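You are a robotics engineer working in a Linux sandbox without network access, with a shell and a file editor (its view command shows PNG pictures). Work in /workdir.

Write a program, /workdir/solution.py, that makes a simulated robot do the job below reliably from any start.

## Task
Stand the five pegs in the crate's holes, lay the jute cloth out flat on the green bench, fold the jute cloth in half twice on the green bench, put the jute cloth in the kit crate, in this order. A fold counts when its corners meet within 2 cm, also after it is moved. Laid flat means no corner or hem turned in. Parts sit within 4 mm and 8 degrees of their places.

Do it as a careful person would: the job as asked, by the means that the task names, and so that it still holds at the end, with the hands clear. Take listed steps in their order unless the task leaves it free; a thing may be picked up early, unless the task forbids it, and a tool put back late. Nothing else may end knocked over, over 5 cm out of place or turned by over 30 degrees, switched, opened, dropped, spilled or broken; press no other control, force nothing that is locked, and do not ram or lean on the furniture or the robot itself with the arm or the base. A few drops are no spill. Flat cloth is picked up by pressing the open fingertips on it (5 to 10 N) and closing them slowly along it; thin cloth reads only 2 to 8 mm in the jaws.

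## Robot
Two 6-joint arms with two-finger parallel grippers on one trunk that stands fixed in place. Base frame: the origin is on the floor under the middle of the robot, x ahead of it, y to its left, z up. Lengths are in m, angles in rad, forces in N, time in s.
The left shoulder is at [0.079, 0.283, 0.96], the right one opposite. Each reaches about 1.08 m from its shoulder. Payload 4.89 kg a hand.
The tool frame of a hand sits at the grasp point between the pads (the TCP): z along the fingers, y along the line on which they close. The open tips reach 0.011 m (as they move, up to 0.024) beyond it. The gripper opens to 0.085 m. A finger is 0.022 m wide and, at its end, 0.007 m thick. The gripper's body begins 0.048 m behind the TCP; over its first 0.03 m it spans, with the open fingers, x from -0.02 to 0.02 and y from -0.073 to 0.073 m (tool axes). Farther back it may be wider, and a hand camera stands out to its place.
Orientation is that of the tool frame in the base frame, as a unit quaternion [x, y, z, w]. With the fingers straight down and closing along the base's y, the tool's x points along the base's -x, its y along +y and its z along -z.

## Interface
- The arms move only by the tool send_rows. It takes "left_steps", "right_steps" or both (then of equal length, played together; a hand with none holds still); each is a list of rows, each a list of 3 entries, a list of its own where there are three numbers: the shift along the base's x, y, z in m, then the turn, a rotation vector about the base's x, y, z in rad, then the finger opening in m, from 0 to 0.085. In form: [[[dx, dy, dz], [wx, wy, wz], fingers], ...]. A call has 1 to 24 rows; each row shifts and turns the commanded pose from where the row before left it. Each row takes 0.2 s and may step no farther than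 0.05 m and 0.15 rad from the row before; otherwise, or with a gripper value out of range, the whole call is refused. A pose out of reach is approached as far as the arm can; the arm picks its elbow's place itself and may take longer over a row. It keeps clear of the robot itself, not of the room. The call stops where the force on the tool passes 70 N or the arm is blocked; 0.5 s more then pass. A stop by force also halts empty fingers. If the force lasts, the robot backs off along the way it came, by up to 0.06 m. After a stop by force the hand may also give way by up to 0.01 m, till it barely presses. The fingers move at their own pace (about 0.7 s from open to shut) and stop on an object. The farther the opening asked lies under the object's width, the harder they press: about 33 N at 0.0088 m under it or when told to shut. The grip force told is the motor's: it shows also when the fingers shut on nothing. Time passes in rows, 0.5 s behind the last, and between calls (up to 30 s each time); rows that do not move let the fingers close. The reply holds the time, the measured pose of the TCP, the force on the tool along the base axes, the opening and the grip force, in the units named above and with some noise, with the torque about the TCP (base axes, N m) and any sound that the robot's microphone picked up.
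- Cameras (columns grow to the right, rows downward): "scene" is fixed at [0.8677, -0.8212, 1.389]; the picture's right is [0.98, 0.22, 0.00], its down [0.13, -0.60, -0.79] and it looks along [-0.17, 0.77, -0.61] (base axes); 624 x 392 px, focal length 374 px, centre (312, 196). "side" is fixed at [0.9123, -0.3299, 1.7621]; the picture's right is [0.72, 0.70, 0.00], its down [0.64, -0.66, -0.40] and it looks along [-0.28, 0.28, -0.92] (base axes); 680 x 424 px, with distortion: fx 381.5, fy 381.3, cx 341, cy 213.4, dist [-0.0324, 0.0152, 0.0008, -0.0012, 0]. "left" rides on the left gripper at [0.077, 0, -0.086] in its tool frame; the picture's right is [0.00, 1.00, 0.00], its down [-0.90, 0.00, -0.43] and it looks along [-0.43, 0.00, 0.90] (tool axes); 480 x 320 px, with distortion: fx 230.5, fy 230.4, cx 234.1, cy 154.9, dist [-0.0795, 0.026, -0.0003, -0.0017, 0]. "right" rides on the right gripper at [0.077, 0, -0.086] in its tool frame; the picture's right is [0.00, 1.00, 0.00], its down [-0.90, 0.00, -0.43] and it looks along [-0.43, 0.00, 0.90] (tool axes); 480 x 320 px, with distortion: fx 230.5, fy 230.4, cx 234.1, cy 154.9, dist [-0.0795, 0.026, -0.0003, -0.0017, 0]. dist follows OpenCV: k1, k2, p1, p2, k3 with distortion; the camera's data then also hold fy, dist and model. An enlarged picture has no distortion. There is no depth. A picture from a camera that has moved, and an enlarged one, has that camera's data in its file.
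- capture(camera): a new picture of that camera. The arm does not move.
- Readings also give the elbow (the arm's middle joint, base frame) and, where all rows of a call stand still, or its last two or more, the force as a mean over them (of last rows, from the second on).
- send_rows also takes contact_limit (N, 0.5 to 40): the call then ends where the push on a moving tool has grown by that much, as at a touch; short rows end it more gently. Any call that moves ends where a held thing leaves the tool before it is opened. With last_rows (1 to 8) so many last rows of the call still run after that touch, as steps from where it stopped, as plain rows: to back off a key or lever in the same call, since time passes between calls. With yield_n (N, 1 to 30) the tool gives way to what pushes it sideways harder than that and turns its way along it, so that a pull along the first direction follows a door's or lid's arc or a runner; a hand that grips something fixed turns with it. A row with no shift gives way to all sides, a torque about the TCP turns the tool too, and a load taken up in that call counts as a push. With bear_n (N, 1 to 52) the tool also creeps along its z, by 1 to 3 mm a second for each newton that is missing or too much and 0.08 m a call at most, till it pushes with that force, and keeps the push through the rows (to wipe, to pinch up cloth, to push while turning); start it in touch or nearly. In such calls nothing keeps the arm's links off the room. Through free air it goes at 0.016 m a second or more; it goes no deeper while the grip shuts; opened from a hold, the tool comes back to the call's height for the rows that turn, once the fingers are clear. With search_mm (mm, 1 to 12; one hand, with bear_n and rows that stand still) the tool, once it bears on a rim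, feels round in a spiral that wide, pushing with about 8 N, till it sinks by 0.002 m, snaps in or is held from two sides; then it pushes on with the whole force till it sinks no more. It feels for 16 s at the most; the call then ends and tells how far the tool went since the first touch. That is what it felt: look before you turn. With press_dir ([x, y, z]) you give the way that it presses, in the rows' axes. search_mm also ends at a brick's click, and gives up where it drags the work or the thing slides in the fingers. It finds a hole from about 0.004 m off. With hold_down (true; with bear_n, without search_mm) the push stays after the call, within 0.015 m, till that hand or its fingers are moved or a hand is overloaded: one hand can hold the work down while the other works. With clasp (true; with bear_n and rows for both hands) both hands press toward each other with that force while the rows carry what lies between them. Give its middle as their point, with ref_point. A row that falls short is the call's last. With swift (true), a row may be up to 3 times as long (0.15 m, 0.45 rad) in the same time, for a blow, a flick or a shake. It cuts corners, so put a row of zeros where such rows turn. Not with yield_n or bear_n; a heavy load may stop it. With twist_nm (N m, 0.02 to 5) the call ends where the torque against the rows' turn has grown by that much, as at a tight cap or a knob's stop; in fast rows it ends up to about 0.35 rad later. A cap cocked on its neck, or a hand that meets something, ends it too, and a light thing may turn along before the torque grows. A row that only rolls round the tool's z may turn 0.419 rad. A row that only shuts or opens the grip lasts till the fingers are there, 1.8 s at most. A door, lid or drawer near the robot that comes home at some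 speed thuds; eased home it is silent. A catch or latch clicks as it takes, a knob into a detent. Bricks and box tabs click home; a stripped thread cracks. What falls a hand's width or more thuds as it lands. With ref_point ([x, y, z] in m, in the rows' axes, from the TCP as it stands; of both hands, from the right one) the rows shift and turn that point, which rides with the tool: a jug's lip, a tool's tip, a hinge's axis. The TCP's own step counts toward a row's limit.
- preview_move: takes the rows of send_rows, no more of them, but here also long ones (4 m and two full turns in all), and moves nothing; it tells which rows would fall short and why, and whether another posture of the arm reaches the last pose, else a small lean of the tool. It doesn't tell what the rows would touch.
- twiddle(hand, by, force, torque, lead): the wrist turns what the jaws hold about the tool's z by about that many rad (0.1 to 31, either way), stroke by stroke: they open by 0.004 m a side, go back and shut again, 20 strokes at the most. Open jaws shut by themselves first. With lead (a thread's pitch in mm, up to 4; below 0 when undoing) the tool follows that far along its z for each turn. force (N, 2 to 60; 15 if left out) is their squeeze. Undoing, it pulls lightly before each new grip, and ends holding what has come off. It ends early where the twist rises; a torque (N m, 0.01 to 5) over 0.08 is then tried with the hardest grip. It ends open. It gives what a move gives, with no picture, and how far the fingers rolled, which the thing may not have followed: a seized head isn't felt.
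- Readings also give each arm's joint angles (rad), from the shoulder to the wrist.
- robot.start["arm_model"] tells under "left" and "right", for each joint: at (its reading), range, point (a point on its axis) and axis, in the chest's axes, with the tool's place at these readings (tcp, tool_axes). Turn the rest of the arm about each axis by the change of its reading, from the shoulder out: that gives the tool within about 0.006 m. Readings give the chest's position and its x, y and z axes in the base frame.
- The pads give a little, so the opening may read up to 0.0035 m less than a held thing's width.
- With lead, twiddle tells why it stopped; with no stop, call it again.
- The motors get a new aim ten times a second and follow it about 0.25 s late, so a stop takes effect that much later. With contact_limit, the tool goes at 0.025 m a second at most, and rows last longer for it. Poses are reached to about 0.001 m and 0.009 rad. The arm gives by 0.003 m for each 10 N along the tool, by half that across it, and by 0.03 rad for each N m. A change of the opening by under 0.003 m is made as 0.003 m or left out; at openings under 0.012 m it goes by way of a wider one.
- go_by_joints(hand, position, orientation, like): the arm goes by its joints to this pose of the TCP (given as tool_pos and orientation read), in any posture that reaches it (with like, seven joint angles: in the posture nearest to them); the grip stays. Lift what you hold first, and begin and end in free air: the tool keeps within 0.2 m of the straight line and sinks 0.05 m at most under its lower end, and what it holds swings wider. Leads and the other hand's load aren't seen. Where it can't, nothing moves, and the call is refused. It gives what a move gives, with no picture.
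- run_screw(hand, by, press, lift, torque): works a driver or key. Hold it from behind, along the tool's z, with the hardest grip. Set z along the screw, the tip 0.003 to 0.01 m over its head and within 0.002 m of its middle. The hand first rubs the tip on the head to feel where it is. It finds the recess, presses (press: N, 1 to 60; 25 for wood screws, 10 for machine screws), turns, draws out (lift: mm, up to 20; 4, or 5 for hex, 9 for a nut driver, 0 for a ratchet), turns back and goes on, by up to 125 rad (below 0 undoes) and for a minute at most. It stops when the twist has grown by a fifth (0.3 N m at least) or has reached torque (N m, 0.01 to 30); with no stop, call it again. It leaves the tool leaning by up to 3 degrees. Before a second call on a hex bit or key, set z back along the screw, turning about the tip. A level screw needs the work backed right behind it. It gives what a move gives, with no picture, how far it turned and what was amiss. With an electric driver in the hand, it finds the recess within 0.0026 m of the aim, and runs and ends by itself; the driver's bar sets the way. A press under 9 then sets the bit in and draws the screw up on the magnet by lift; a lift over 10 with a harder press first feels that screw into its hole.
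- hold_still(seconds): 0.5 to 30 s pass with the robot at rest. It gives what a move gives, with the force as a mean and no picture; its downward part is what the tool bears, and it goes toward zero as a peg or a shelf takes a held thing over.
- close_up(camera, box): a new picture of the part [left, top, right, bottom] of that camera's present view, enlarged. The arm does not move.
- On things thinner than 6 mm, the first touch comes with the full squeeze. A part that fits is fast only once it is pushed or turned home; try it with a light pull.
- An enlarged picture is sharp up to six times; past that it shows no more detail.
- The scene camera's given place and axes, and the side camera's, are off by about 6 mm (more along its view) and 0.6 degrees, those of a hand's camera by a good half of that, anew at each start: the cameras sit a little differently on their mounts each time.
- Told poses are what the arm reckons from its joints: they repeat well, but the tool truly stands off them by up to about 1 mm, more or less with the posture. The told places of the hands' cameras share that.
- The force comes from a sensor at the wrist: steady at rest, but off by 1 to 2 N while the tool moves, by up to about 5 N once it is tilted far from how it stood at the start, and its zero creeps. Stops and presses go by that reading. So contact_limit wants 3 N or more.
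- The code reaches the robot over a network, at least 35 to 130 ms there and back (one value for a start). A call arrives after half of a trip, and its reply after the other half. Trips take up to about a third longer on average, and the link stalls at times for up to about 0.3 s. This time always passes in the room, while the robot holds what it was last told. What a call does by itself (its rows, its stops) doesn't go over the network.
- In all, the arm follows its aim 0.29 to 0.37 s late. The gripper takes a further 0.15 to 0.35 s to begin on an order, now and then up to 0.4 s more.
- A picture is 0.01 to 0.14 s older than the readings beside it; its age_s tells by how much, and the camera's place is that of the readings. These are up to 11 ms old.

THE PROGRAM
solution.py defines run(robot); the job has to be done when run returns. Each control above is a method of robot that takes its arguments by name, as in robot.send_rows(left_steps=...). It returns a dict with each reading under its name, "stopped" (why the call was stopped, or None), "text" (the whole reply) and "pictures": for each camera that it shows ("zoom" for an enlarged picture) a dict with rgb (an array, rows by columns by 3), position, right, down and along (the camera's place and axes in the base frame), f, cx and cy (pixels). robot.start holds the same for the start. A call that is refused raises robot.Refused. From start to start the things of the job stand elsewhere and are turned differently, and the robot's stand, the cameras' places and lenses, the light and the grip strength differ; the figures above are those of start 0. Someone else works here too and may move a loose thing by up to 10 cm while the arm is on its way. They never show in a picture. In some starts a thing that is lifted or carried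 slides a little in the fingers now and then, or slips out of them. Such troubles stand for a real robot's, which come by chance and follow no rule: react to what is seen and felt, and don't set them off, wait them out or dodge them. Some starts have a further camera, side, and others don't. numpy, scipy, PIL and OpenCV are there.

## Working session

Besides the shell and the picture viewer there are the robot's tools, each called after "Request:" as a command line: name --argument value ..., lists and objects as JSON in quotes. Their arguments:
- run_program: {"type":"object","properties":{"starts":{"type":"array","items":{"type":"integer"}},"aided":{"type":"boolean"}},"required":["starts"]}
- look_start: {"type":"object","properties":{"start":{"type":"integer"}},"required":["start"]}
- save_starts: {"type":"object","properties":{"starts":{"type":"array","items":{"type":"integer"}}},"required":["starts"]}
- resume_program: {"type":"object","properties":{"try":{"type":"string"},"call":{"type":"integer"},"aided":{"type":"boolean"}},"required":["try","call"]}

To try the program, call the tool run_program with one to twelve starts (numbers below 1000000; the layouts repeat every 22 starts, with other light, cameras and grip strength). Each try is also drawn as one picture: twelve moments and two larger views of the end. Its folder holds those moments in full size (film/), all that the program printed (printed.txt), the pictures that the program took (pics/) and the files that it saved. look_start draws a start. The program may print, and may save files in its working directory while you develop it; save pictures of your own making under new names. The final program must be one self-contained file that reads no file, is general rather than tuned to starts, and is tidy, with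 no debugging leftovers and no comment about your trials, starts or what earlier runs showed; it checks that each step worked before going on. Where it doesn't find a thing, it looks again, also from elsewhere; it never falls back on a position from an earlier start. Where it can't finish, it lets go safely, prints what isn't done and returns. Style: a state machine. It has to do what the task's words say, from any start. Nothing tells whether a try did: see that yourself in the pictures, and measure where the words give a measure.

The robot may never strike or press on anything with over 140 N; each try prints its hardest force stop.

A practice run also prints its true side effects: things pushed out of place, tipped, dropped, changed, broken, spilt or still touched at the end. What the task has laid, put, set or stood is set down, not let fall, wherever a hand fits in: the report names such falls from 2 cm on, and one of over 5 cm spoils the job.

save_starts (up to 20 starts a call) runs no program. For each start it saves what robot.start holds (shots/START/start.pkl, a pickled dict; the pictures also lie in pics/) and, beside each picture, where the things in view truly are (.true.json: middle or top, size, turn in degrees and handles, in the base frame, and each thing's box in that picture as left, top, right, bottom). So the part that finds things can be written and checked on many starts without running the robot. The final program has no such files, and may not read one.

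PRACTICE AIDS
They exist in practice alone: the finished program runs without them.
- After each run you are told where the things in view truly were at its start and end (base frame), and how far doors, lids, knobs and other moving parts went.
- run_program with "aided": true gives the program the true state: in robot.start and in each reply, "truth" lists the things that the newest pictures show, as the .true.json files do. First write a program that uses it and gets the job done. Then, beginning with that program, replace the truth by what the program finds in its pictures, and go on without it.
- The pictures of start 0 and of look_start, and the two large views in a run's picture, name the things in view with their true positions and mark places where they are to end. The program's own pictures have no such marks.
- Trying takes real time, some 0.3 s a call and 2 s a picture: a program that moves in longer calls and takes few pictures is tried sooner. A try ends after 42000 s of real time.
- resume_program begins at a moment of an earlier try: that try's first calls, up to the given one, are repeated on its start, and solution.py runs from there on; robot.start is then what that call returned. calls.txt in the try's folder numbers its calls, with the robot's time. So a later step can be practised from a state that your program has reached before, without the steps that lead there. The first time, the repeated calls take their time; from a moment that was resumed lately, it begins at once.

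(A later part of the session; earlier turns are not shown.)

```bash
cd /workdir; mkdir -p dev; cat > dev/summ.py <<'E'
import json,pickle,sys,numpy as np,os
for s in range(int(sys.argv[1]),int(sys.argv[2])):
    t=json.load(open(f'shots/{s}/pics/000_scene.true.json'))['things']
    d=pickle.load(open(f'shots/{s}/start.pkl','rb'))
    print('==',s,list(d['pictures']),'scene',d['pictures']['scene']['position'],d['pictures']['scene']['f'],'L',d['left_tool_pos'],'R',d['right_tool_pos'],'chest',d['chest position'])
    for x in t:
        if x['name']=='ground peg': print('   peg',x['centre'],x['size'],x['tilt'],end=';')
        else: print('\n  ',{k:v for k,v in x.items() if k!='box'},end='')
    print()
E
python3 dev/summ.py 0 22
```

```text
== 0 ['scene', 'right', 'left', 'side'] scene [ 0.8677 -0.8212  1.389 ] 374.4 L [0.5626, 0.3533, 0.999] R [0.5439, -0.1363, 1.0129] chest [0.0, -0.0001, 0.96]
   peg [0.67, 0.26, 0.798] [0.024, 0.024, 0.106] 3;   peg [0.699, 0.313, 0.798] [0.024, 0.024, 0.106] 3;   peg [0.741, 0.27, 0.798] [0.024, 0.024, 0.106] 3;   peg [0.77, 0.323, 0.798] [0.024, 0.024, 0.106] 3;   peg [0.812, 0.28, 0.798] [0.024, 0.024, 0.106] 3;
   {'name': 'jute cloth', 'centre': [0.791, -0.028, 0.743], 'corners': [[0.688, 0.161, 0.741], [0.61, -0.175, 0.742], [0.817, -0.22, 0.746], [0.905, 0.109, 0.745]], 'top_z': 0.778, 'own_corners': [[0.688, 0.161, 0.741], [0.61, -0.175, 0.742], [0.663, -0.083, 0.742], [0.806, 0.04, 0.743]], 'lies_open': 0.56}
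   {'name': 'green bench', 'top': [0.86, -0.01, 0.74], 'size': [1.27, 0.54], 'yaw': -90.0}
   {'name': 'kit crate', 'top': [0.839, -0.37, 0.745], 'size': [0.228, 0.279], 'yaw': -90.0}
   {'name': 'peg block', 'centre': [0.739, 0.297, 0.757], 'size': [0.085, 0.18, 0.035], 'yaw': -82.0, 'tilt': 0, 'foot_top_z': [0.74, 0.775]}
   {'name': 'kit crate', 'centre': [0.82, -0.37, 0.76], 'size': [0.24, 0.33, 0.04], 'yaw': -90.0, 'tilt': 0, 'foot_top_z': [0.74, 0.78]}
== 1 ['scene', 'right', 'left', 'side'] scene [1.0589 0.6163 1.8275] 461.5 L [0.3994, 0.5953, 1.0697] R [0.5206, -0.2081, 1.036] chest [0.0, 0.0, 0.9599]
   peg [0.729, 0.13, 0.798] [0.024, 0.024, 0.106] 3;   peg [0.744, 0.188, 0.798] [0.024, 0.024, 0.106] 3;   peg [0.796, 0.157, 0.798] [0.024, 0.024, 0.106] 3;   peg [0.811, 0.215, 0.798] [0.024, 0.024, 0.106] 3;   peg [0.863, 0.184, 0.798] [0.024, 0.024, 0.106] 3;
   {'name': 'jute cloth', 'centre': [0.834, -0.111, 0.743], 'corners': [[0.872, 0.063, 0.744], [0.655, 0.008, 0.741], [0.742, -0.325, 0.742], [0.946, -0.27, 0.746]], 'top_z': 0.779, 'own_corners': [[0.655, 0.008, 0.741], [0.742, -0.325, 0.742], [0.747, -0.22, 0.742], [0.814, -0.041, 0.744]], 'lies_open': 0.56}
   {'name': 'green bench', 'top': [0.91, -0.11, 0.74], 'size': [1.27, 0.54], 'yaw': -90.0}
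   {'name': 'kit crate', 'top': [0.889, -0.47, 0.745], 'size': [0.228, 0.279], 'yaw': -90.0}
== 2 ['scene', 'right', 'left', 'side'] scene [0.9434 0.6911 1.4184] 401.7 L [0.6849, 0.3085, 1.0331] R [0.6512, -0.2768, 1.0516] chest [-0.0001, -0.0002, 0.9601]
   peg [0.718, 0.284, 0.798] [0.024, 0.024, 0.106] 3;   peg [0.737, 0.34, 0.798] [0.024, 0.024, 0.106] 3;   peg [0.786, 0.306, 0.798] [0.024, 0.024, 0.106] 3;   peg [0.806, 0.363, 0.798] [0.024, 0.024, 0.106] 3;   peg [0.855, 0.328, 0.798] [0.024, 0.024, 0.106] 3;
   {'name': 'jute cloth', 'centre': [0.778, -0.016, 0.744], 'corners': [[0.855, 0.142, 0.749], [0.634, 0.144, 0.741], [0.635, -0.2, 0.742], [0.847, -0.197, 0.746]], 'top_z': 0.779, 'own_corners': [[0.634, 0.144, 0.741], [0.635, -0.2, 0.742], [0.666, -0.099, 0.742], [0.775, 0.054, 0.743]], 'lies_open': 0.55}
   {'name': 'green bench', 'top': [0.86, -0.01, 0.74], 'size': [1.27, 0.54], 'yaw': -90.0}
   {'name': 'kit crate', 'top': [0.839, -0.37, 0.745], 'size': [0.228, 0.279], 'yaw': -90.0}
   {'name': 'peg block', 'centre': [0.779, 0.332, 0.757], 'size': [0.085, 0.18, 0.035], 'yaw': -72.0, 'tilt': 0, 'foot_top_z': [0.74, 0.775]}
   {'name': 'kit crate', 'centre': [0.82, -0.37, 0.76], 'size': [0.24, 0.33, 0.04], 'yaw': -90.0, 'tilt': 0, 'foot_top_z': [0.74, 0.78]}
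== 3 ['scene', 'right', 'left', 'side'] scene [0.8976 0.7146 1.4315] 409.5 L [0.6285, 0.3702, 1.0393] R [0.5459, -0.1276, 1.0764] chest [-0.0, 0.0001, 0.96]
   peg [0.691, 0.36, 0.798] [0.024, 0.024, 0.106] 3;   peg [0.749, 0.376, 0.798] [0.024, 0.024, 0.106] 3;   peg [0.749, 0.316, 0.798] [0.024, 0.024, 0.106] 3;   peg [0.806, 0.333, 0.798] [0.024, 0.024, 0.106] 3;   peg [0.806, 0.273, 0.798] [0.024, 0.024, 0.106] 3;
   {'name': 'jute cloth', 'centre': [0.867, -0.004, 0.744], 'corners': [[0.946, 0.154, 0.747], [0.724, 0.157, 0.741], [0.723, -0.187, 0.742], [0.935, -0.186, 0.747]], 'top_z': 0.779, 'own_corners': [[0.724, 0.157, 0.741], [0.723, -0.187, 0.742], [0.755, -0.087, 0.742], [0.865, 0.066, 0.743]], 'lies_open': 0.56}
   {'name': 'green bench', 'top': [0.86, -0.01, 0.74], 'size': [1.27, 0.54], 'yaw': -90.0}
   {'name': 'kit crate', 'top': [0.839, -0.37, 0.745], 'size': [0.228, 0.279], 'yaw': -90.0}
   {'name': 'peg block', 'centre': [0.766, 0.336, 0.757], 'size': [0.085, 0.18, 0.035], 'yaw': -127.0, 'tilt': 0, 'foot_top_z': [0.74, 0.775]}
== 4 ['scene', 'right', 'left', 'side'] scene [0.921  0.4455 1.6322] 394.1 L [0.5758, 0.3161, 1.0875] R [0.561, -0.2677, 1.0394] chest [0.0001, -0.0001, 0.9601]
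   peg [0.696, 0.211, 0.798] [0.024, 0.024, 0.106] 3;   peg [0.718, 0.267, 0.798] [0.024, 0.024, 0.106] 3;   peg [0.765, 0.231, 0.798] [0.024, 0.024, 0.106] 3;   peg [0.787, 0.287, 0.798] [0.024, 0.024, 0.106] 3;   peg [0.835, 0.25, 0.798] [0.024, 0.024, 0.106] 3;
   {'name': 'jute cloth', 'centre': [0.855, 0.004, 0.743], 'corners': [[0.744, 0.189, 0.741], [0.679, -0.149, 0.742], [0.888, -0.187, 0.746], [0.969, 0.14, 0.755]], 'top_z': 0.779, 'own_corners': [[0.744, 0.189, 0.741], [0.679, -0.149, 0.742], [0.729, -0.056, 0.742], [0.867, 0.072, 0.744]], 'lies_open': 0.56}
   {'name': 'green bench', 'top': [0.86, -0.01, 0.74], 'size': [1.27, 0.54], 'yaw': -90.0}
   {'name': 'kit crate', 'top': [0.839, -0.37, 0.745], 'size': [0.228, 0.279], 'yaw': -90.0}
   {'name': 'kit crate', 'centre': [0.82, -0.37, 0.76], 'size': [0.24, 0.33, 0.04], 'yaw': -90.0, 'tilt': 0, 'foot_top_z': [0.74, 0.78]}
   {'name': 'peg block', 'centre': [0.759, 0.257, 0.757], 'size': [0.085, 0.18, 0.035], 'yaw': -74.0, 'tilt': 0, 'foot_top_z': [0.74, 0.775]}
== 5 ['scene', 'right', 'left', 'side'] scene [1.032  0.647  1.4782] 369.7 L [0.6042, 0.3243, 1.0918] R [0.5461, -0.1248, 1.03] chest [-0.0001, 0.0001, 0.96]
   peg [0.826, 0.277, 0.798] [0.024, 0.024, 0.106] 3;   peg [0.83, 0.336, 0.798] [0.024, 0.024, 0.106] 3;   peg [0.887, 0.315, 0.798] [0.024, 0.024, 0.106] 3;   peg [0.891, 0.375, 0.798] [0.024, 0.024, 0.106] 3;   peg [0.947, 0.354, 0.798] [0.024, 0.024, 0.106] 3;
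   {'name': 'jute cloth', 'centre': [0.862, -0.003, 0.744], 'corners': [[0.897, 0.17, 0.749], [0.682, 0.116, 0.741], [0.769, -0.217, 0.742], [0.974, -0.161, 0.746]], 'top_z': 0.779, 'own_corners': [[0.682, 0.116, 0.741], [0.769, -0.217, 0.742], [0.774, -0.111, 0.742], [0.843, 0.064, 0.743]], 'lies_open': 0.56}
   {'name': 'green bench', 'top': [0.86, -0.01, 0.74], 'size': [1.27, 0.54], 'yaw': -90.0}
   {'name': 'kit crate', 'top': [0.839, -0.37, 0.745], 'size': [0.228, 0.279], 'yaw': -90.0}
   {'name': 'peg block', 'centre': [0.874, 0.338, 0.757], 'size': [0.085, 0.18, 0.035], 'yaw': -58.0, 'tilt': 0, 'foot_top_z': [0.74, 0.775]}
   {'name': 'kit crate', 'centre': [0.82, -0.37, 0.76], 'size': [0.24, 0.33, 0.04], 'yaw': -90.0, 'tilt': 0, 'foot_top_z': [0.74, 0.78]}
== 6 ['scene', 'right', 'left', 'side'] scene [0.9356 0.4721 1.6289] 355.2 L [0.6413, 0.3489, 1.0708] R [0.5307, -0.1815, 0.9935] chest [0.0001, 0.0, 0.9601]
   peg [0.727, 0.25, 0.798] [0.024, 0.024, 0.106] 3;   peg [0.756, 0.302, 0.798] [0.024, 0.024, 0.106] 3;   peg [0.798, 0.26, 0.798] [0.024, 0.024, 0.106] 3;   peg [0.827, 0.312, 0.798] [0.024, 0.024, 0.106] 3;   peg [0.869, 0.27, 0.798] [0.024, 0.024, 0.106] 3;
   {'name': 'jute cloth', 'centre': [0.789, -0.07, 0.744], 'corners': [[0.868, 0.087, 0.749], [0.647, 0.092, 0.741], [0.644, -0.252, 0.742], [0.856, -0.252, 0.746]], 'top_z': 0.779, 'own_corners': [[0.647, 0.092, 0.741], [0.644, -0.252, 0.742], [0.676, -0.152, 0.742], [0.788, -0.001, 0.743]], 'lies_open': 0.55}
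   {'name': 'green bench', 'top': [0.86, -0.06, 0.74], 'size': [1.27, 0.54], 'yaw': -90.0}
   {'name': 'kit crate', 'top': [0.839, -0.42, 0.745], 'size': [0.228, 0.279], 'yaw': -90.0}
   {'name': 'peg block', 'centre': [0.796, 0.286, 0.757], 'size': [0.085, 0.18, 0.035], 'yaw': -82.0, 'tilt': 0, 'foot_top_z': [0.74, 0.775]}
   {'name': 'kit crate', 'centre': [0.82, -0.42, 0.76], 'size': [0.24, 0.33, 0.04], 'yaw': -90.0, 'tilt': 0, 'foot_top_z': [0.74, 0.78]}
== 7 ['scene', 'right', 'left', 'side'] scene [0.9785 0.5799 1.4944] 393.8 L [0.5153, 0.3019, 1.0102] R [0.6147, -0.1792, 1.0794] chest [0.0, -0.0001, 0.96]
   peg [0.733, 0.233, 0.798] [0.024, 0.024, 0.106] 3;   peg [0.75, 0.291, 0.798] [0.024, 0.024, 0.106] 3;   peg [0.801, 0.259, 0.798] [0.024, 0.024, 0.106] 3;   peg [0.818, 0.316, 0.798] [0.024, 0.024, 0.106] 3;   peg [0.868, 0.284, 0.798] [0.024, 0.024, 0.106] 3;
   {'name': 'jute cloth', 'centre': [0.833, -0.041, 0.744], 'corners': [[0.707, 0.133, 0.741], [0.672, -0.209, 0.742], [0.883, -0.229, 0.746], [0.929, 0.109, 0.745]], 'top_z': 0.779, 'own_corners': [[0.707, 0.133, 0.741], [0.672, -0.209, 0.742], [0.713, -0.113, 0.742], [0.837, 0.03, 0.744]], 'lies_open': 0.55}
   {'name': 'green bench', 'top': [0.86, -0.01, 0.74], 'size': [1.27, 0.54], 'yaw': -90.0}
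   {'name': 'kit crate', 'top': [0.839, -0.37, 0.745], 'size': [0.228, 0.279], 'yaw': -90.0}
   {'name': 'peg block', 'centre': [0.793, 0.284, 0.757], 'size': [0.085, 0.18, 0.035], 'yaw': -69.0, 'tilt': 0, 'foot_top_z': [0.74, 0.775]}
   {'name': 'kit crate', 'centre': [0.82, -0.37, 0.76], 'size': [0.24, 0.33, 0.04], 'yaw': -90.0, 'tilt': 0, 'foot_top_z': [0.74, 0.78]}
== 8 ['scene', 'right', 'left', 'side'] scene [ 0.9473 -0.6525  1.4605] 385.3 L [0.5878, 0.326, 1.0092] R [0.5977, -0.1118, 1.0044] chest [-0.0, 0.0001, 0.9601]
   peg [0.704, 0.307, 0.798] [0.024, 0.024, 0.106] 3;   peg [0.729, 0.361, 0.798] [0.024, 0.024, 0.106] 3;   peg [0.774, 0.322, 0.798] [0.024, 0.024, 0.106] 3;   peg [0.799, 0.377, 0.798] [0.024, 0.024, 0.106] 3;   peg [0.844, 0.337, 0.798] [0.024, 0.024, 0.106] 3;
   {'name': 'jute cloth', 'centre': [0.816, 0.126, 0.743], 'corners': [[0.88, 0.294, 0.745], [0.658, 0.272, 0.741], [0.693, -0.07, 0.742], [0.904, -0.047, 0.746]], 'top_z': 0.779, 'own_corners': [[0.658, 0.272, 0.741], [0.693, -0.07, 0.742], [0.714, 0.032, 0.742], [0.806, 0.196, 0.743]], 'lies_open': 0.55}
   {'name': 'green bench', 'top': [0.86, 0.09, 0.74], 'size': [1.27, 0.54], 'yaw': -90.0}
   {'name': 'kit crate', 'top': [0.839, -0.27, 0.745], 'size': [0.228, 0.279], 'yaw': -90.0}
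   {'name': 'peg block', 'centre': [0.77, 0.348, 0.757], 'size': [0.085, 0.18, 0.035], 'yaw': -78.0, 'tilt': 0, 'foot_top_z': [0.74, 0.775]}
   {'name': 'kit crate', 'centre': [0.82, -0.27, 0.76], 'size': [0.24, 0.33, 0.04], 'yaw': -90.0, 'tilt': 0, 'foot_top_z': [0.74, 0.78]}
== 9 ['scene', 'right', 'left', 'side'] scene [1.0037 0.6889 1.4995] 405.3 L [0.6011, 0.4236, 1.0765] R [0.583, -0.232, 1.0309] chest [0.0001, 0.0002, 0.96]
   peg [0.807, 0.277, 0.798] [0.024, 0.024, 0.106] 3;   peg [0.818, 0.336, 0.798] [0.024, 0.024, 0.106] 3;   peg [0.872, 0.309, 0.798] [0.024, 0.024, 0.106] 3;   peg [0.882, 0.368, 0.798] [0.024, 0.024, 0.106] 3;   peg [0.936, 0.341, 0.798] [0.024, 0.024, 0.106] 3;
   {'name': 'jute cloth', 'centre': [0.826, 0.1, 0.744], 'corners': [[0.692, 0.269, 0.742], [0.674, -0.075, 0.742], [0.885, -0.084, 0.746], [0.911, 0.255, 0.75]], 'top_z': 0.779, 'own_corners': [[0.692, 0.269, 0.742], [0.674, -0.075, 0.742], [0.71, 0.023, 0.742], [0.827, 0.17, 0.743]], 'lies_open': 0.55}
   {'name': 'green bench', 'top': [0.86, 0.04, 0.74], 'size': [1.27, 0.54], 'yaw': -90.0}
   {'name': 'kit crate', 'top': [0.839, -0.32, 0.745], 'size': [0.228, 0.279], 'yaw': -90.0}
   {'name': 'kit crate', 'centre': [0.82, -0.32, 0.76], 'size': [0.24, 0.33, 0.04], 'yaw': -90.0, 'tilt': 0, 'foot_top_z': [0.74, 0.78]}
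   {'name': 'peg block', 'centre': [0.861, 0.334, 0.757], 'size': [0.085, 0.18, 0.035], 'yaw': -63.0, 'tilt': 0, 'foot_top_z': [0.74, 0.775]}
== 10 ['scene', 'right', 'left', 'side'] scene [0.7445 0.6152 1.4681] 390.4 L [0.5638, 0.2725, 1.0062] R [0.6415, -0.2511, 0.9932] chest [0.0, -0.0, 0.9601]
   peg [0.715, 0.261, 0.798] [0.024, 0.024, 0.106] 3;   peg [0.764, 0.295, 0.798] [0.024, 0.024, 0.106] 3;   peg [0.783, 0.238, 0.798] [0.024, 0.024, 0.106] 3;   peg [0.832, 0.272, 0.798] [0.024, 0.024, 0.106] 3;   peg [0.851, 0.215, 0.798] [0.024, 0.024, 0.106] 3;
   {'name': 'jute cloth', 'centre': [0.838, 0.038, 0.744], 'corners': [[0.709, 0.209, 0.741], [0.681, -0.134, 0.742], [0.892, -0.149, 0.746], [0.931, 0.19, 0.745]], 'top_z': 0.779, 'own_corners': [[0.709, 0.209, 0.741], [0.681, -0.134, 0.742], [0.72, -0.035, 0.742], [0.841, 0.108, 0.744]], 'lies_open': 0.55}
   {'name': 'green bench', 'top': [0.86, -0.01, 0.74], 'size': [1.27, 0.54], 'yaw': -90.0}
   {'name': 'kit crate', 'top': [0.839, -0.37, 0.745], 'size': [0.228, 0.279], 'yaw': -90.0}
   {'name': 'kit crate', 'centre': [0.82, -0.37, 0.76], 'size': [0.24, 0.33, 0.04], 'yaw': -90.0, 'tilt': 0, 'foot_top_z': [0.74, 0.78]}
   {'name': 'peg block', 'centre': [0.793, 0.262, 0.757], 'size': [0.085, 0.18, 0.035], 'yaw': -109.0, 'tilt': 0, 'foot_top_z': [0.74, 0.775]}
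== 11 ['scene', 'right', 'left', 'side'] scene [ 1.055  -0.7061  1.4567] 401.8 L [0.5731, 0.3344, 0.9925] R [0.6276, -0.2483, 0.9987] chest [-0.0, 0.0, 0.96]
   peg [0.672, 0.226, 0.798] [0.024, 0.024, 0.106] 3;   peg [0.709, 0.274, 0.798] [0.024, 0.024, 0.106] 3;   peg [0.744, 0.225, 0.798] [0.024, 0.024, 0.106] 3;   peg [0.781, 0.273, 0.798] [0.024, 0.024, 0.106] 3;   peg [0.816, 0.224, 0.798] [0.024, 0.024, 0.106] 3;
   {'name': 'jute cloth', 'centre': [0.852, 0.002, 0.743], 'corners': [[0.751, 0.191, 0.741], [0.67, -0.143, 0.742], [0.877, -0.191, 0.746], [0.968, 0.138, 0.745]], 'top_z': 0.779, 'own_corners': [[0.751, 0.191, 0.741], [0.67, -0.143, 0.742], [0.725, -0.054, 0.742], [0.866, 0.072, 0.743]], 'lies_open': 0.56}
   {'name': 'green bench', 'top': [0.86, -0.01, 0.74], 'size': [1.27, 0.54], 'yaw': -90.0}
   {'name': 'kit crate', 'top': [0.839, -0.37, 0.745], 'size': [0.228, 0.279], 'yaw': -90.0}
   {'name': 'peg block', 'centre': [0.746, 0.252, 0.757], 'size': [0.085, 0.18, 0.035], 'yaw': -91.0, 'tilt': 0, 'foot_top_z': [0.74, 0.775]}
   {'name': 'kit crate', 'centre': [0.82, -0.37, 0.76], 'size': [0.24, 0.33, 0.04], 'yaw': -90.0, 'tilt': 0, 'foot_top_z': [0.74, 0.78]}
== 12 ['scene', 'right', 'left', 'side'] scene [ 0.9053 -0.9161  1.9752] 424.5 L [0.3782, 0.6307, 1.0906] R [0.5424, -0.1421, 1.0931] chest [0.0001, -0.0001, 0.9601]
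   peg [0.817, 0.242, 0.798] [0.024, 0.024, 0.106] 3;   peg [0.859, 0.285, 0.798] [0.024, 0.024, 0.106] 3;   peg [0.889, 0.233, 0.798] [0.024, 0.024, 0.106] 3;   peg [0.931, 0.276, 0.798] [0.024, 0.024, 0.106] 3;   peg [0.96, 0.224, 0.798] [0.024, 0.024, 0.106] 3;
   {'name': 'jute cloth', 'centre': [0.861, -0.03, 0.743], 'corners': [[0.914, 0.138, 0.749], [0.694, 0.107, 0.741], [0.747, -0.233, 0.742], [0.956, -0.199, 0.746]], 'top_z': 0.779, 'own_corners': [[0.694, 0.107, 0.741], [0.747, -0.233, 0.742], [0.763, -0.129, 0.742], [0.847, 0.04, 0.743]], 'lies_open': 0.55}
   {'name': 'green bench', 'top': [0.86, -0.01, 0.74], 'size': [1.27, 0.54], 'yaw': -90.0}
   {'name': 'kit crate', 'top': [0.839, -0.37, 0.745], 'size': [0.228, 0.279], 'yaw': -90.0}
== 13 ['scene', 'right', 'left', 'side'] scene [ 0.9268 -0.8169  1.3934] 382.7 L [0.5902, 0.3571, 1.0752] R [0.6961, -0.3022, 1.0162] chest [0.0001, -0.0002, 0.9601]
   peg [0.676, 0.286, 0.798] [0.024, 0.024, 0.106] 3;   peg [0.717, 0.33, 0.798] [0.024, 0.024, 0.106] 3;   peg [0.748, 0.279, 0.798] [0.024, 0.024, 0.106] 3;   peg [0.788, 0.324, 0.798] [0.024, 0.024, 0.106] 3;   peg [0.82, 0.273, 0.798] [0.024, 0.024, 0.106] 3;
   {'name': 'jute cloth', 'centre': [0.822, -0.031, 0.743], 'corners': [[0.682, 0.133, 0.741], [0.675, -0.211, 0.742], [0.887, -0.214, 0.746], [0.903, 0.125, 0.749]], 'top_z': 0.778, 'own_corners': [[0.682, 0.133, 0.741], [0.675, -0.211, 0.742], [0.708, -0.111, 0.742], [0.823, 0.039, 0.743]], 'lies_open': 0.55}
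   {'name': 'green bench', 'top': [0.86, -0.01, 0.74], 'size': [1.27, 0.54], 'yaw': -90.0}
   {'name': 'kit crate', 'top': [0.839, -0.37, 0.745], 'size': [0.228, 0.279], 'yaw': -90.0}
   {'name': 'kit crate', 'centre': [0.82, -0.37, 0.76], 'size': [0.24, 0.33, 0.04], 'yaw': -90.0, 'tilt': 0, 'foot_top_z': [0.74, 0.78]}
   {'name': 'peg block', 'centre': [0.752, 0.306, 0.757], 'size': [0.085, 0.18, 0.035], 'yaw': -95.0, 'tilt': 0, 'foot_top_z': [0.74, 0.775]}
== 14 ['scene', 'right', 'left', 'side'] scene [0.8865 0.9794 1.5285] 538.5 L [0.5938, 0.2975, 1.0601] R [0.52, -0.2091, 1.0823] chest [-0.0001, -0.0002, 0.9598]
   peg [0.74, 0.243, 0.798] [0.024, 0.024, 0.106] 3;   peg [0.78, 0.288, 0.798] [0.024, 0.024, 0.106] 3;   peg [0.812, 0.237, 0.798] [0.024, 0.024, 0.106] 3;   peg [0.852, 0.282, 0.798] [0.024, 0.024, 0.106] 3;   peg [0.884, 0.231, 0.798] [0.024, 0.024, 0.106] 3;
   {'name': 'jute cloth', 'centre': [0.746, -0.001, 0.743], 'corners': [[0.826, 0.159, 0.745], [0.603, 0.159, 0.741], [0.603, -0.185, 0.742], [0.815, -0.182, 0.746]], 'top_z': 0.778, 'own_corners': [[0.603, 0.159, 0.741], [0.603, -0.185, 0.742], [0.635, -0.084, 0.742], [0.745, 0.069, 0.743]], 'lies_open': 0.54}
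   {'name': 'green bench', 'top': [0.86, -0.01, 0.74], 'size': [1.27, 0.54], 'yaw': -90.0}
   {'name': 'kit crate', 'top': [0.839, -0.37, 0.745], 'size': [0.228, 0.279], 'yaw': -90.0}
   {'name': 'peg block', 'centre': [0.816, 0.264, 0.757], 'size': [0.085, 0.18, 0.035], 'yaw': -95.0, 'tilt': 0, 'foot_top_z': [0.74, 0.775]}
   {'name': 'kit crate', 'centre': [0.82, -0.37, 0.76], 'size': [0.24, 0.33, 0.04], 'yaw': -90.0, 'tilt': 0, 'foot_top_z': [0.74, 0.78]}
== 15 ['scene', 'right', 'left', 'side'] scene [1.0372 0.5722 1.9359] 514.0 L [0.6132, 0.3291, 1.0182] R [0.5723, -0.2125, 1.0418] chest [0.0001, 0.0001, 0.96]
   peg [0.672, 0.214, 0.798] [0.024, 0.024, 0.106] 3;   peg [0.673, 0.274, 0.798] [0.024, 0.024, 0.106] 3;   peg [0.73, 0.256, 0.798] [0.024, 0.024, 0.106] 3;   peg [0.731, 0.316, 0.798] [0.024, 0.024, 0.106] 3;   peg [0.789, 0.298, 0.798] [0.024, 0.024, 0.106] 3;
   {'name': 'jute cloth', 'centre': [0.811, 0.038, 0.744], 'corners': [[0.848, 0.212, 0.748], [0.633, 0.159, 0.741], [0.718, -0.175, 0.742], [0.923, -0.12, 0.746]], 'top_z': 0.779, 'own_corners': [[0.633, 0.159, 0.741], [0.718, -0.175, 0.742], [0.724, -0.069, 0.742], [0.791, 0.107, 0.743]], 'lies_open': 0.56}
   {'name': 'green bench', 'top': [0.86, -0.01, 0.74], 'size': [1.27, 0.54], 'yaw': -90.0}
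   {'name': 'kit crate', 'top': [0.839, -0.37, 0.745], 'size': [0.228, 0.279], 'yaw': -90.0}
   {'name': 'peg block', 'centre': [0.716, 0.279, 0.757], 'size': [0.085, 0.18, 0.035], 'yaw': -54.0, 'tilt': 0, 'foot_top_z': [0.74, 0.775]}
   {'name': 'kit crate', 'centre': [0.82, -0.37, 0.76], 'size': [0.24, 0.33, 0.04], 'yaw': -90.0, 'tilt': 0, 'foot_top_z': [0.74, 0.78]}
== 16 ['scene', 'right', 'left', 'side'] scene [0.2278 0.7978 1.5783] 538.5 L [0.3907, 0.6307, 0.9842] R [0.6479, -0.2447, 1.064] chest [-0.0, -0.0, 0.9601]
   peg [0.802, 0.238, 0.798] [0.024, 0.024, 0.106] 3;   peg [0.836, 0.287, 0.798] [0.024, 0.024, 0.106] 3;   peg [0.874, 0.241, 0.798] [0.024, 0.024, 0.106] 3;   peg [0.908, 0.29, 0.798] [0.024, 0.024, 0.106] 3;   peg [0.946, 0.244, 0.798] [0.024, 0.024, 0.106] 3;
   {'name': 'jute cloth', 'centre': [0.839, -0.001, 0.743], 'corners': [[0.734, 0.187, 0.741], [0.658, -0.149, 0.742], [0.865, -0.193, 0.746], [0.952, 0.137, 0.744]], 'top_z': 0.779, 'own_corners': [[0.734, 0.187, 0.741], [0.658, -0.149, 0.742], [0.712, -0.057, 0.742], [0.854, 0.068, 0.743]], 'lies_open': 0.56}
   {'name': 'green bench', 'top': [0.86, -0.01, 0.74], 'size': [1.27, 0.54], 'yaw': -90.0}
   {'name': 'kit crate', 'top': [0.839, -0.37, 0.745], 'size': [0.228, 0.279], 'yaw': -90.0}
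   {'name': 'kit crate', 'centre': [0.82, -0.37, 0.76], 'size': [0.24, 0.33, 0.04], 'yaw': -90.0, 'tilt': 0, 'foot_top_z': [0.74, 0.78]}
== 17 ['scene', 'right', 'left', 'side'] scene [0.7821 0.65   1.5743] 387.7 L [0.6694, 0.4409, 1.0908] R [0.5284, -0.1868, 1.0908] chest [0.0001, -0.0002, 0.96]
   peg [0.707, 0.3, 0.798] [0.024, 0.024, 0.106] 3;   peg [0.73, 0.355, 0.798] [0.024, 0.024, 0.106] 3;   peg [0.776, 0.317, 0.798] [0.024, 0.024, 0.106] 3;   peg [0.8, 0.373, 0.798] [0.024, 0.024, 0.106] 3;   peg [0.846, 0.335, 0.798] [0.024, 0.024, 0.106] 3;
   {'name': 'jute cloth', 'centre': [0.798, 0.032, 0.743], 'corners': [[0.878, 0.192, 0.744], [0.654, 0.192, 0.741], [0.655, -0.152, 0.742], [0.867, -0.149, 0.747]], 'top_z': 0.778, 'own_corners': [[0.654, 0.192, 0.741], [0.655, -0.152, 0.742], [0.686, -0.051, 0.742], [0.797, 0.102, 0.743]], 'lies_open': 0.55}
   {'name': 'green bench', 'top': [0.86, 0.04, 0.74], 'size': [1.27, 0.54], 'yaw': -90.0}
   {'name': 'kit crate', 'top': [0.839, -0.32, 0.745], 'size': [0.228, 0.279], 'yaw': -90.0}
   {'name': 'peg block', 'centre': [0.771, 0.344, 0.757], 'size': [0.085, 0.18, 0.035], 'yaw': -76.0, 'tilt': 0, 'foot_top_z': [0.74, 0.775]}
   {'name': 'kit crate', 'centre': [0.82, -0.32, 0.76], 'size': [0.24, 0.33, 0.04], 'yaw': -90.0, 'tilt': 0, 'foot_top_z': [0.74, 0.78]}
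== 18 ['scene', 'right', 'left', 'side'] scene [ 0.9837 -0.572   1.6383] 416.1 L [0.6315, 0.2875, 1.0422] R [0.5504, -0.2396, 1.0412] chest [0.0001, 0.0001, 0.9599]
   peg [0.823, 0.242, 0.798] [0.024, 0.024, 0.106] 3;   peg [0.846, 0.297, 0.798] [0.024, 0.024, 0.106] 3;   peg [0.893, 0.259, 0.798] [0.024, 0.024, 0.106] 3;   peg [0.916, 0.314, 0.798] [0.024, 0.024, 0.106] 3;   peg [0.963, 0.276, 0.798] [0.024, 0.024, 0.106] 3;
   {'name': 'jute cloth', 'centre': [0.827, 0.007, 0.744], 'corners': [[0.871, 0.177, 0.751], [0.655, 0.137, 0.741], [0.723, -0.2, 0.742], [0.93, -0.157, 0.746]], 'top_z': 0.778, 'own_corners': [[0.655, 0.137, 0.741], [0.723, -0.2, 0.742], [0.734, -0.096, 0.742], [0.808, 0.076, 0.743]], 'lies_open': 0.55}
   {'name': 'green bench', 'top': [0.86, -0.01, 0.74], 'size': [1.27, 0.54], 'yaw': -90.0}
   {'name': 'kit crate', 'top': [0.839, -0.37, 0.745], 'size': [0.228, 0.279], 'yaw': -90.0}
   {'name': 'peg block', 'centre': [0.888, 0.285, 0.757], 'size': [0.085, 0.18, 0.035], 'yaw': -76.0, 'tilt': 0, 'foot_top_z': [0.74, 0.775]}
   {'name': 'kit crate', 'centre': [0.82, -0.37, 0.76], 'size': [0.24, 0.33, 0.04], 'yaw': -90.0, 'tilt': 0, 'foot_top_z': [0.74, 0.78]}
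== 19 ['scene', 'right', 'left', 'side'] scene [ 0.9973 -0.6462  1.5714] 421.9 L [0.6663, 0.2448, 1.0712] R [0.6284, -0.2855, 1.001] chest [0.0002, -0.0001, 0.9602]
   peg [0.79, 0.254, 0.798] [0.024, 0.024, 0.106] 3;   peg [0.839, 0.29, 0.798] [0.024, 0.024, 0.106] 3;   peg [0.859, 0.233, 0.798] [0.024, 0.024, 0.106] 3;   peg [0.908, 0.268, 0.798] [0.024, 0.024, 0.106] 3;   peg [0.928, 0.212, 0.798] [0.024, 0.024, 0.106] 3;
   {'name': 'jute cloth', 'centre': [0.829, 0.016, 0.744], 'corners': [[0.701, 0.188, 0.741], [0.671, -0.155, 0.742], [0.882, -0.171, 0.746], [0.921, 0.167, 0.748]], 'top_z': 0.779, 'own_corners': [[0.701, 0.188, 0.741], [0.671, -0.155, 0.742], [0.71, -0.058, 0.742], [0.833, 0.085, 0.743]], 'lies_open': 0.55}
   {'name': 'green bench', 'top': [0.86, -0.01, 0.74], 'size': [1.27, 0.54], 'yaw': -90.0}
   {'name': 'kit crate', 'top': [0.839, -0.37, 0.745], 'size': [0.228, 0.279], 'yaw': -90.0}
   {'name': 'kit crate', 'centre': [0.82, -0.37, 0.76], 'size': [0.24, 0.33, 0.04], 'yaw': -90.0, 'tilt': 0, 'foot_top_z': [0.74, 0.78]}
   {'name': 'peg block', 'centre': [0.868, 0.258, 0.757], 'size': [0.085, 0.18, 0.035], 'yaw': -107.0, 'tilt': 0, 'foot_top_z': [0.74, 0.775]}
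== 20 ['scene', 'right', 'left', 'side'] scene [0.8812 0.9779 1.6075] 538.5 L [0.6882, 0.3094, 0.9875] R [0.6109, -0.2657, 1.0105] chest [-0.0001, 0.0001, 0.9599]
   peg [0.648, 0.292, 0.798] [0.024, 0.024, 0.106] 3;   peg [0.681, 0.341, 0.798] [0.024, 0.024, 0.106] 3;   peg [0.719, 0.295, 0.798] [0.024, 0.024, 0.106] 3;   peg [0.753, 0.344, 0.798] [0.024, 0.024, 0.106] 3;   peg [0.791, 0.298, 0.798] [0.024, 0.024, 0.106] 3;
   {'name': 'jute cloth', 'centre': [0.81, -0.019, 0.744], 'corners': [[0.874, 0.144, 0.75], [0.655, 0.131, 0.741], [0.682, -0.213, 0.742], [0.893, -0.194, 0.746]], 'top_z': 0.779, 'own_corners': [[0.655, 0.131, 0.741], [0.682, -0.213, 0.742], [0.706, -0.11, 0.742], [0.804, 0.05, 0.743]], 'lies_open': 0.55}
   {'name': 'green bench', 'top': [0.86, -0.01, 0.74], 'size': [1.27, 0.54], 'yaw': -90.0}
   {'name': 'kit crate', 'top': [0.839, -0.37, 0.745], 'size': [0.228, 0.279], 'yaw': -90.0}
   {'name': 'peg block', 'centre': [0.72, 0.321, 0.757], 'size': [0.085, 0.18, 0.035], 'yaw': -87.0, 'tilt': 0, 'foot_top_z': [0.74, 0.775]}
   {'name': 'kit crate', 'centre': [0.82, -0.37, 0.76], 'size': [0.24, 0.33, 0.04], 'yaw': -90.0, 'tilt': 0, 'foot_top_z': [0.74, 0.78]}
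== 21 ['scene', 'right', 'left', 'side'] scene [1.0293 1.0107 1.4639] 473.2 L [0.3496, 0.6762, 0.9998] R [0.6588, -0.0857, 1.0155] chest [-0.0, 0.0001, 0.9601]
   peg [0.624, 0.374, 0.798] [0.024, 0.024, 0.106] 3;   peg [0.663, 0.419, 0.798] [0.024, 0.024, 0.106] 3;   peg [0.695, 0.368, 0.798] [0.024, 0.024, 0.106] 3;   peg [0.735, 0.413, 0.798] [0.024, 0.024, 0.106] 3;   peg [0.767, 0.362, 0.798] [0.024, 0.024, 0.106] 3;
   {'name': 'jute cloth', 'centre': [0.831, 0.135, 0.744], 'corners': [[0.89, 0.303, 0.748], [0.669, 0.278, 0.741], [0.71, -0.063, 0.742], [0.92, -0.036, 0.746]], 'top_z': 0.779, 'own_corners': [[0.669, 0.278, 0.741], [0.71, -0.063, 0.742], [0.73, 0.039, 0.742], [0.821, 0.203, 0.743]], 'lies_open': 0.55}
   {'name': 'green bench', 'top': [0.86, 0.09, 0.74], 'size': [1.27, 0.54], 'yaw': -90.0}
   {'name': 'kit crate', 'top': [0.839, -0.27, 0.745], 'size': [0.228, 0.279], 'yaw': -90.0}
   {'name': 'kit crate', 'centre': [0.82, -0.27, 0.76], 'size': [0.24, 0.33, 0.04], 'yaw': -90.0, 'tilt': 0, 'foot_top_z': [0.74, 0.78]}
```

```bash
cd /workdir; cat > dev/sheet.py <<'E'
import pickle,sys,numpy as np,cv2
cam=sys.argv[1]; a,b=int(sys.argv[2]),int(sys.argv[3]); cols=int(sys.argv[4])
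ims=[]
for s in range(a,b):
    d=pickle.load(open(f'shots/{s}/start.pkl','rb'))
    if cam not in d['pictures']: continue
    im=d['pictures'][cam]['rgb'][:,:,::-1].copy()
    cv2.putText(im,str(s),(5,25),0,0.9,(0,0,255),2)
    ims.append(im)
while len(ims)%cols: ims.append(np.zeros_like(ims[0]))
cv2.imwrite(f'pics/sheet_{cam}_{a}.png',np.vstack([np.hstack(ims[i:i+cols]) for i in range(0,len(ims),cols)]))
E
python3 dev/sheet.py scene 0 12 3; python3 dev/sheet.py scene 12 24 3; python3 dev/sheet.py side 0 12 3;python3 dev/sheet.py side 12 24 3
```

```text
(no output)
```

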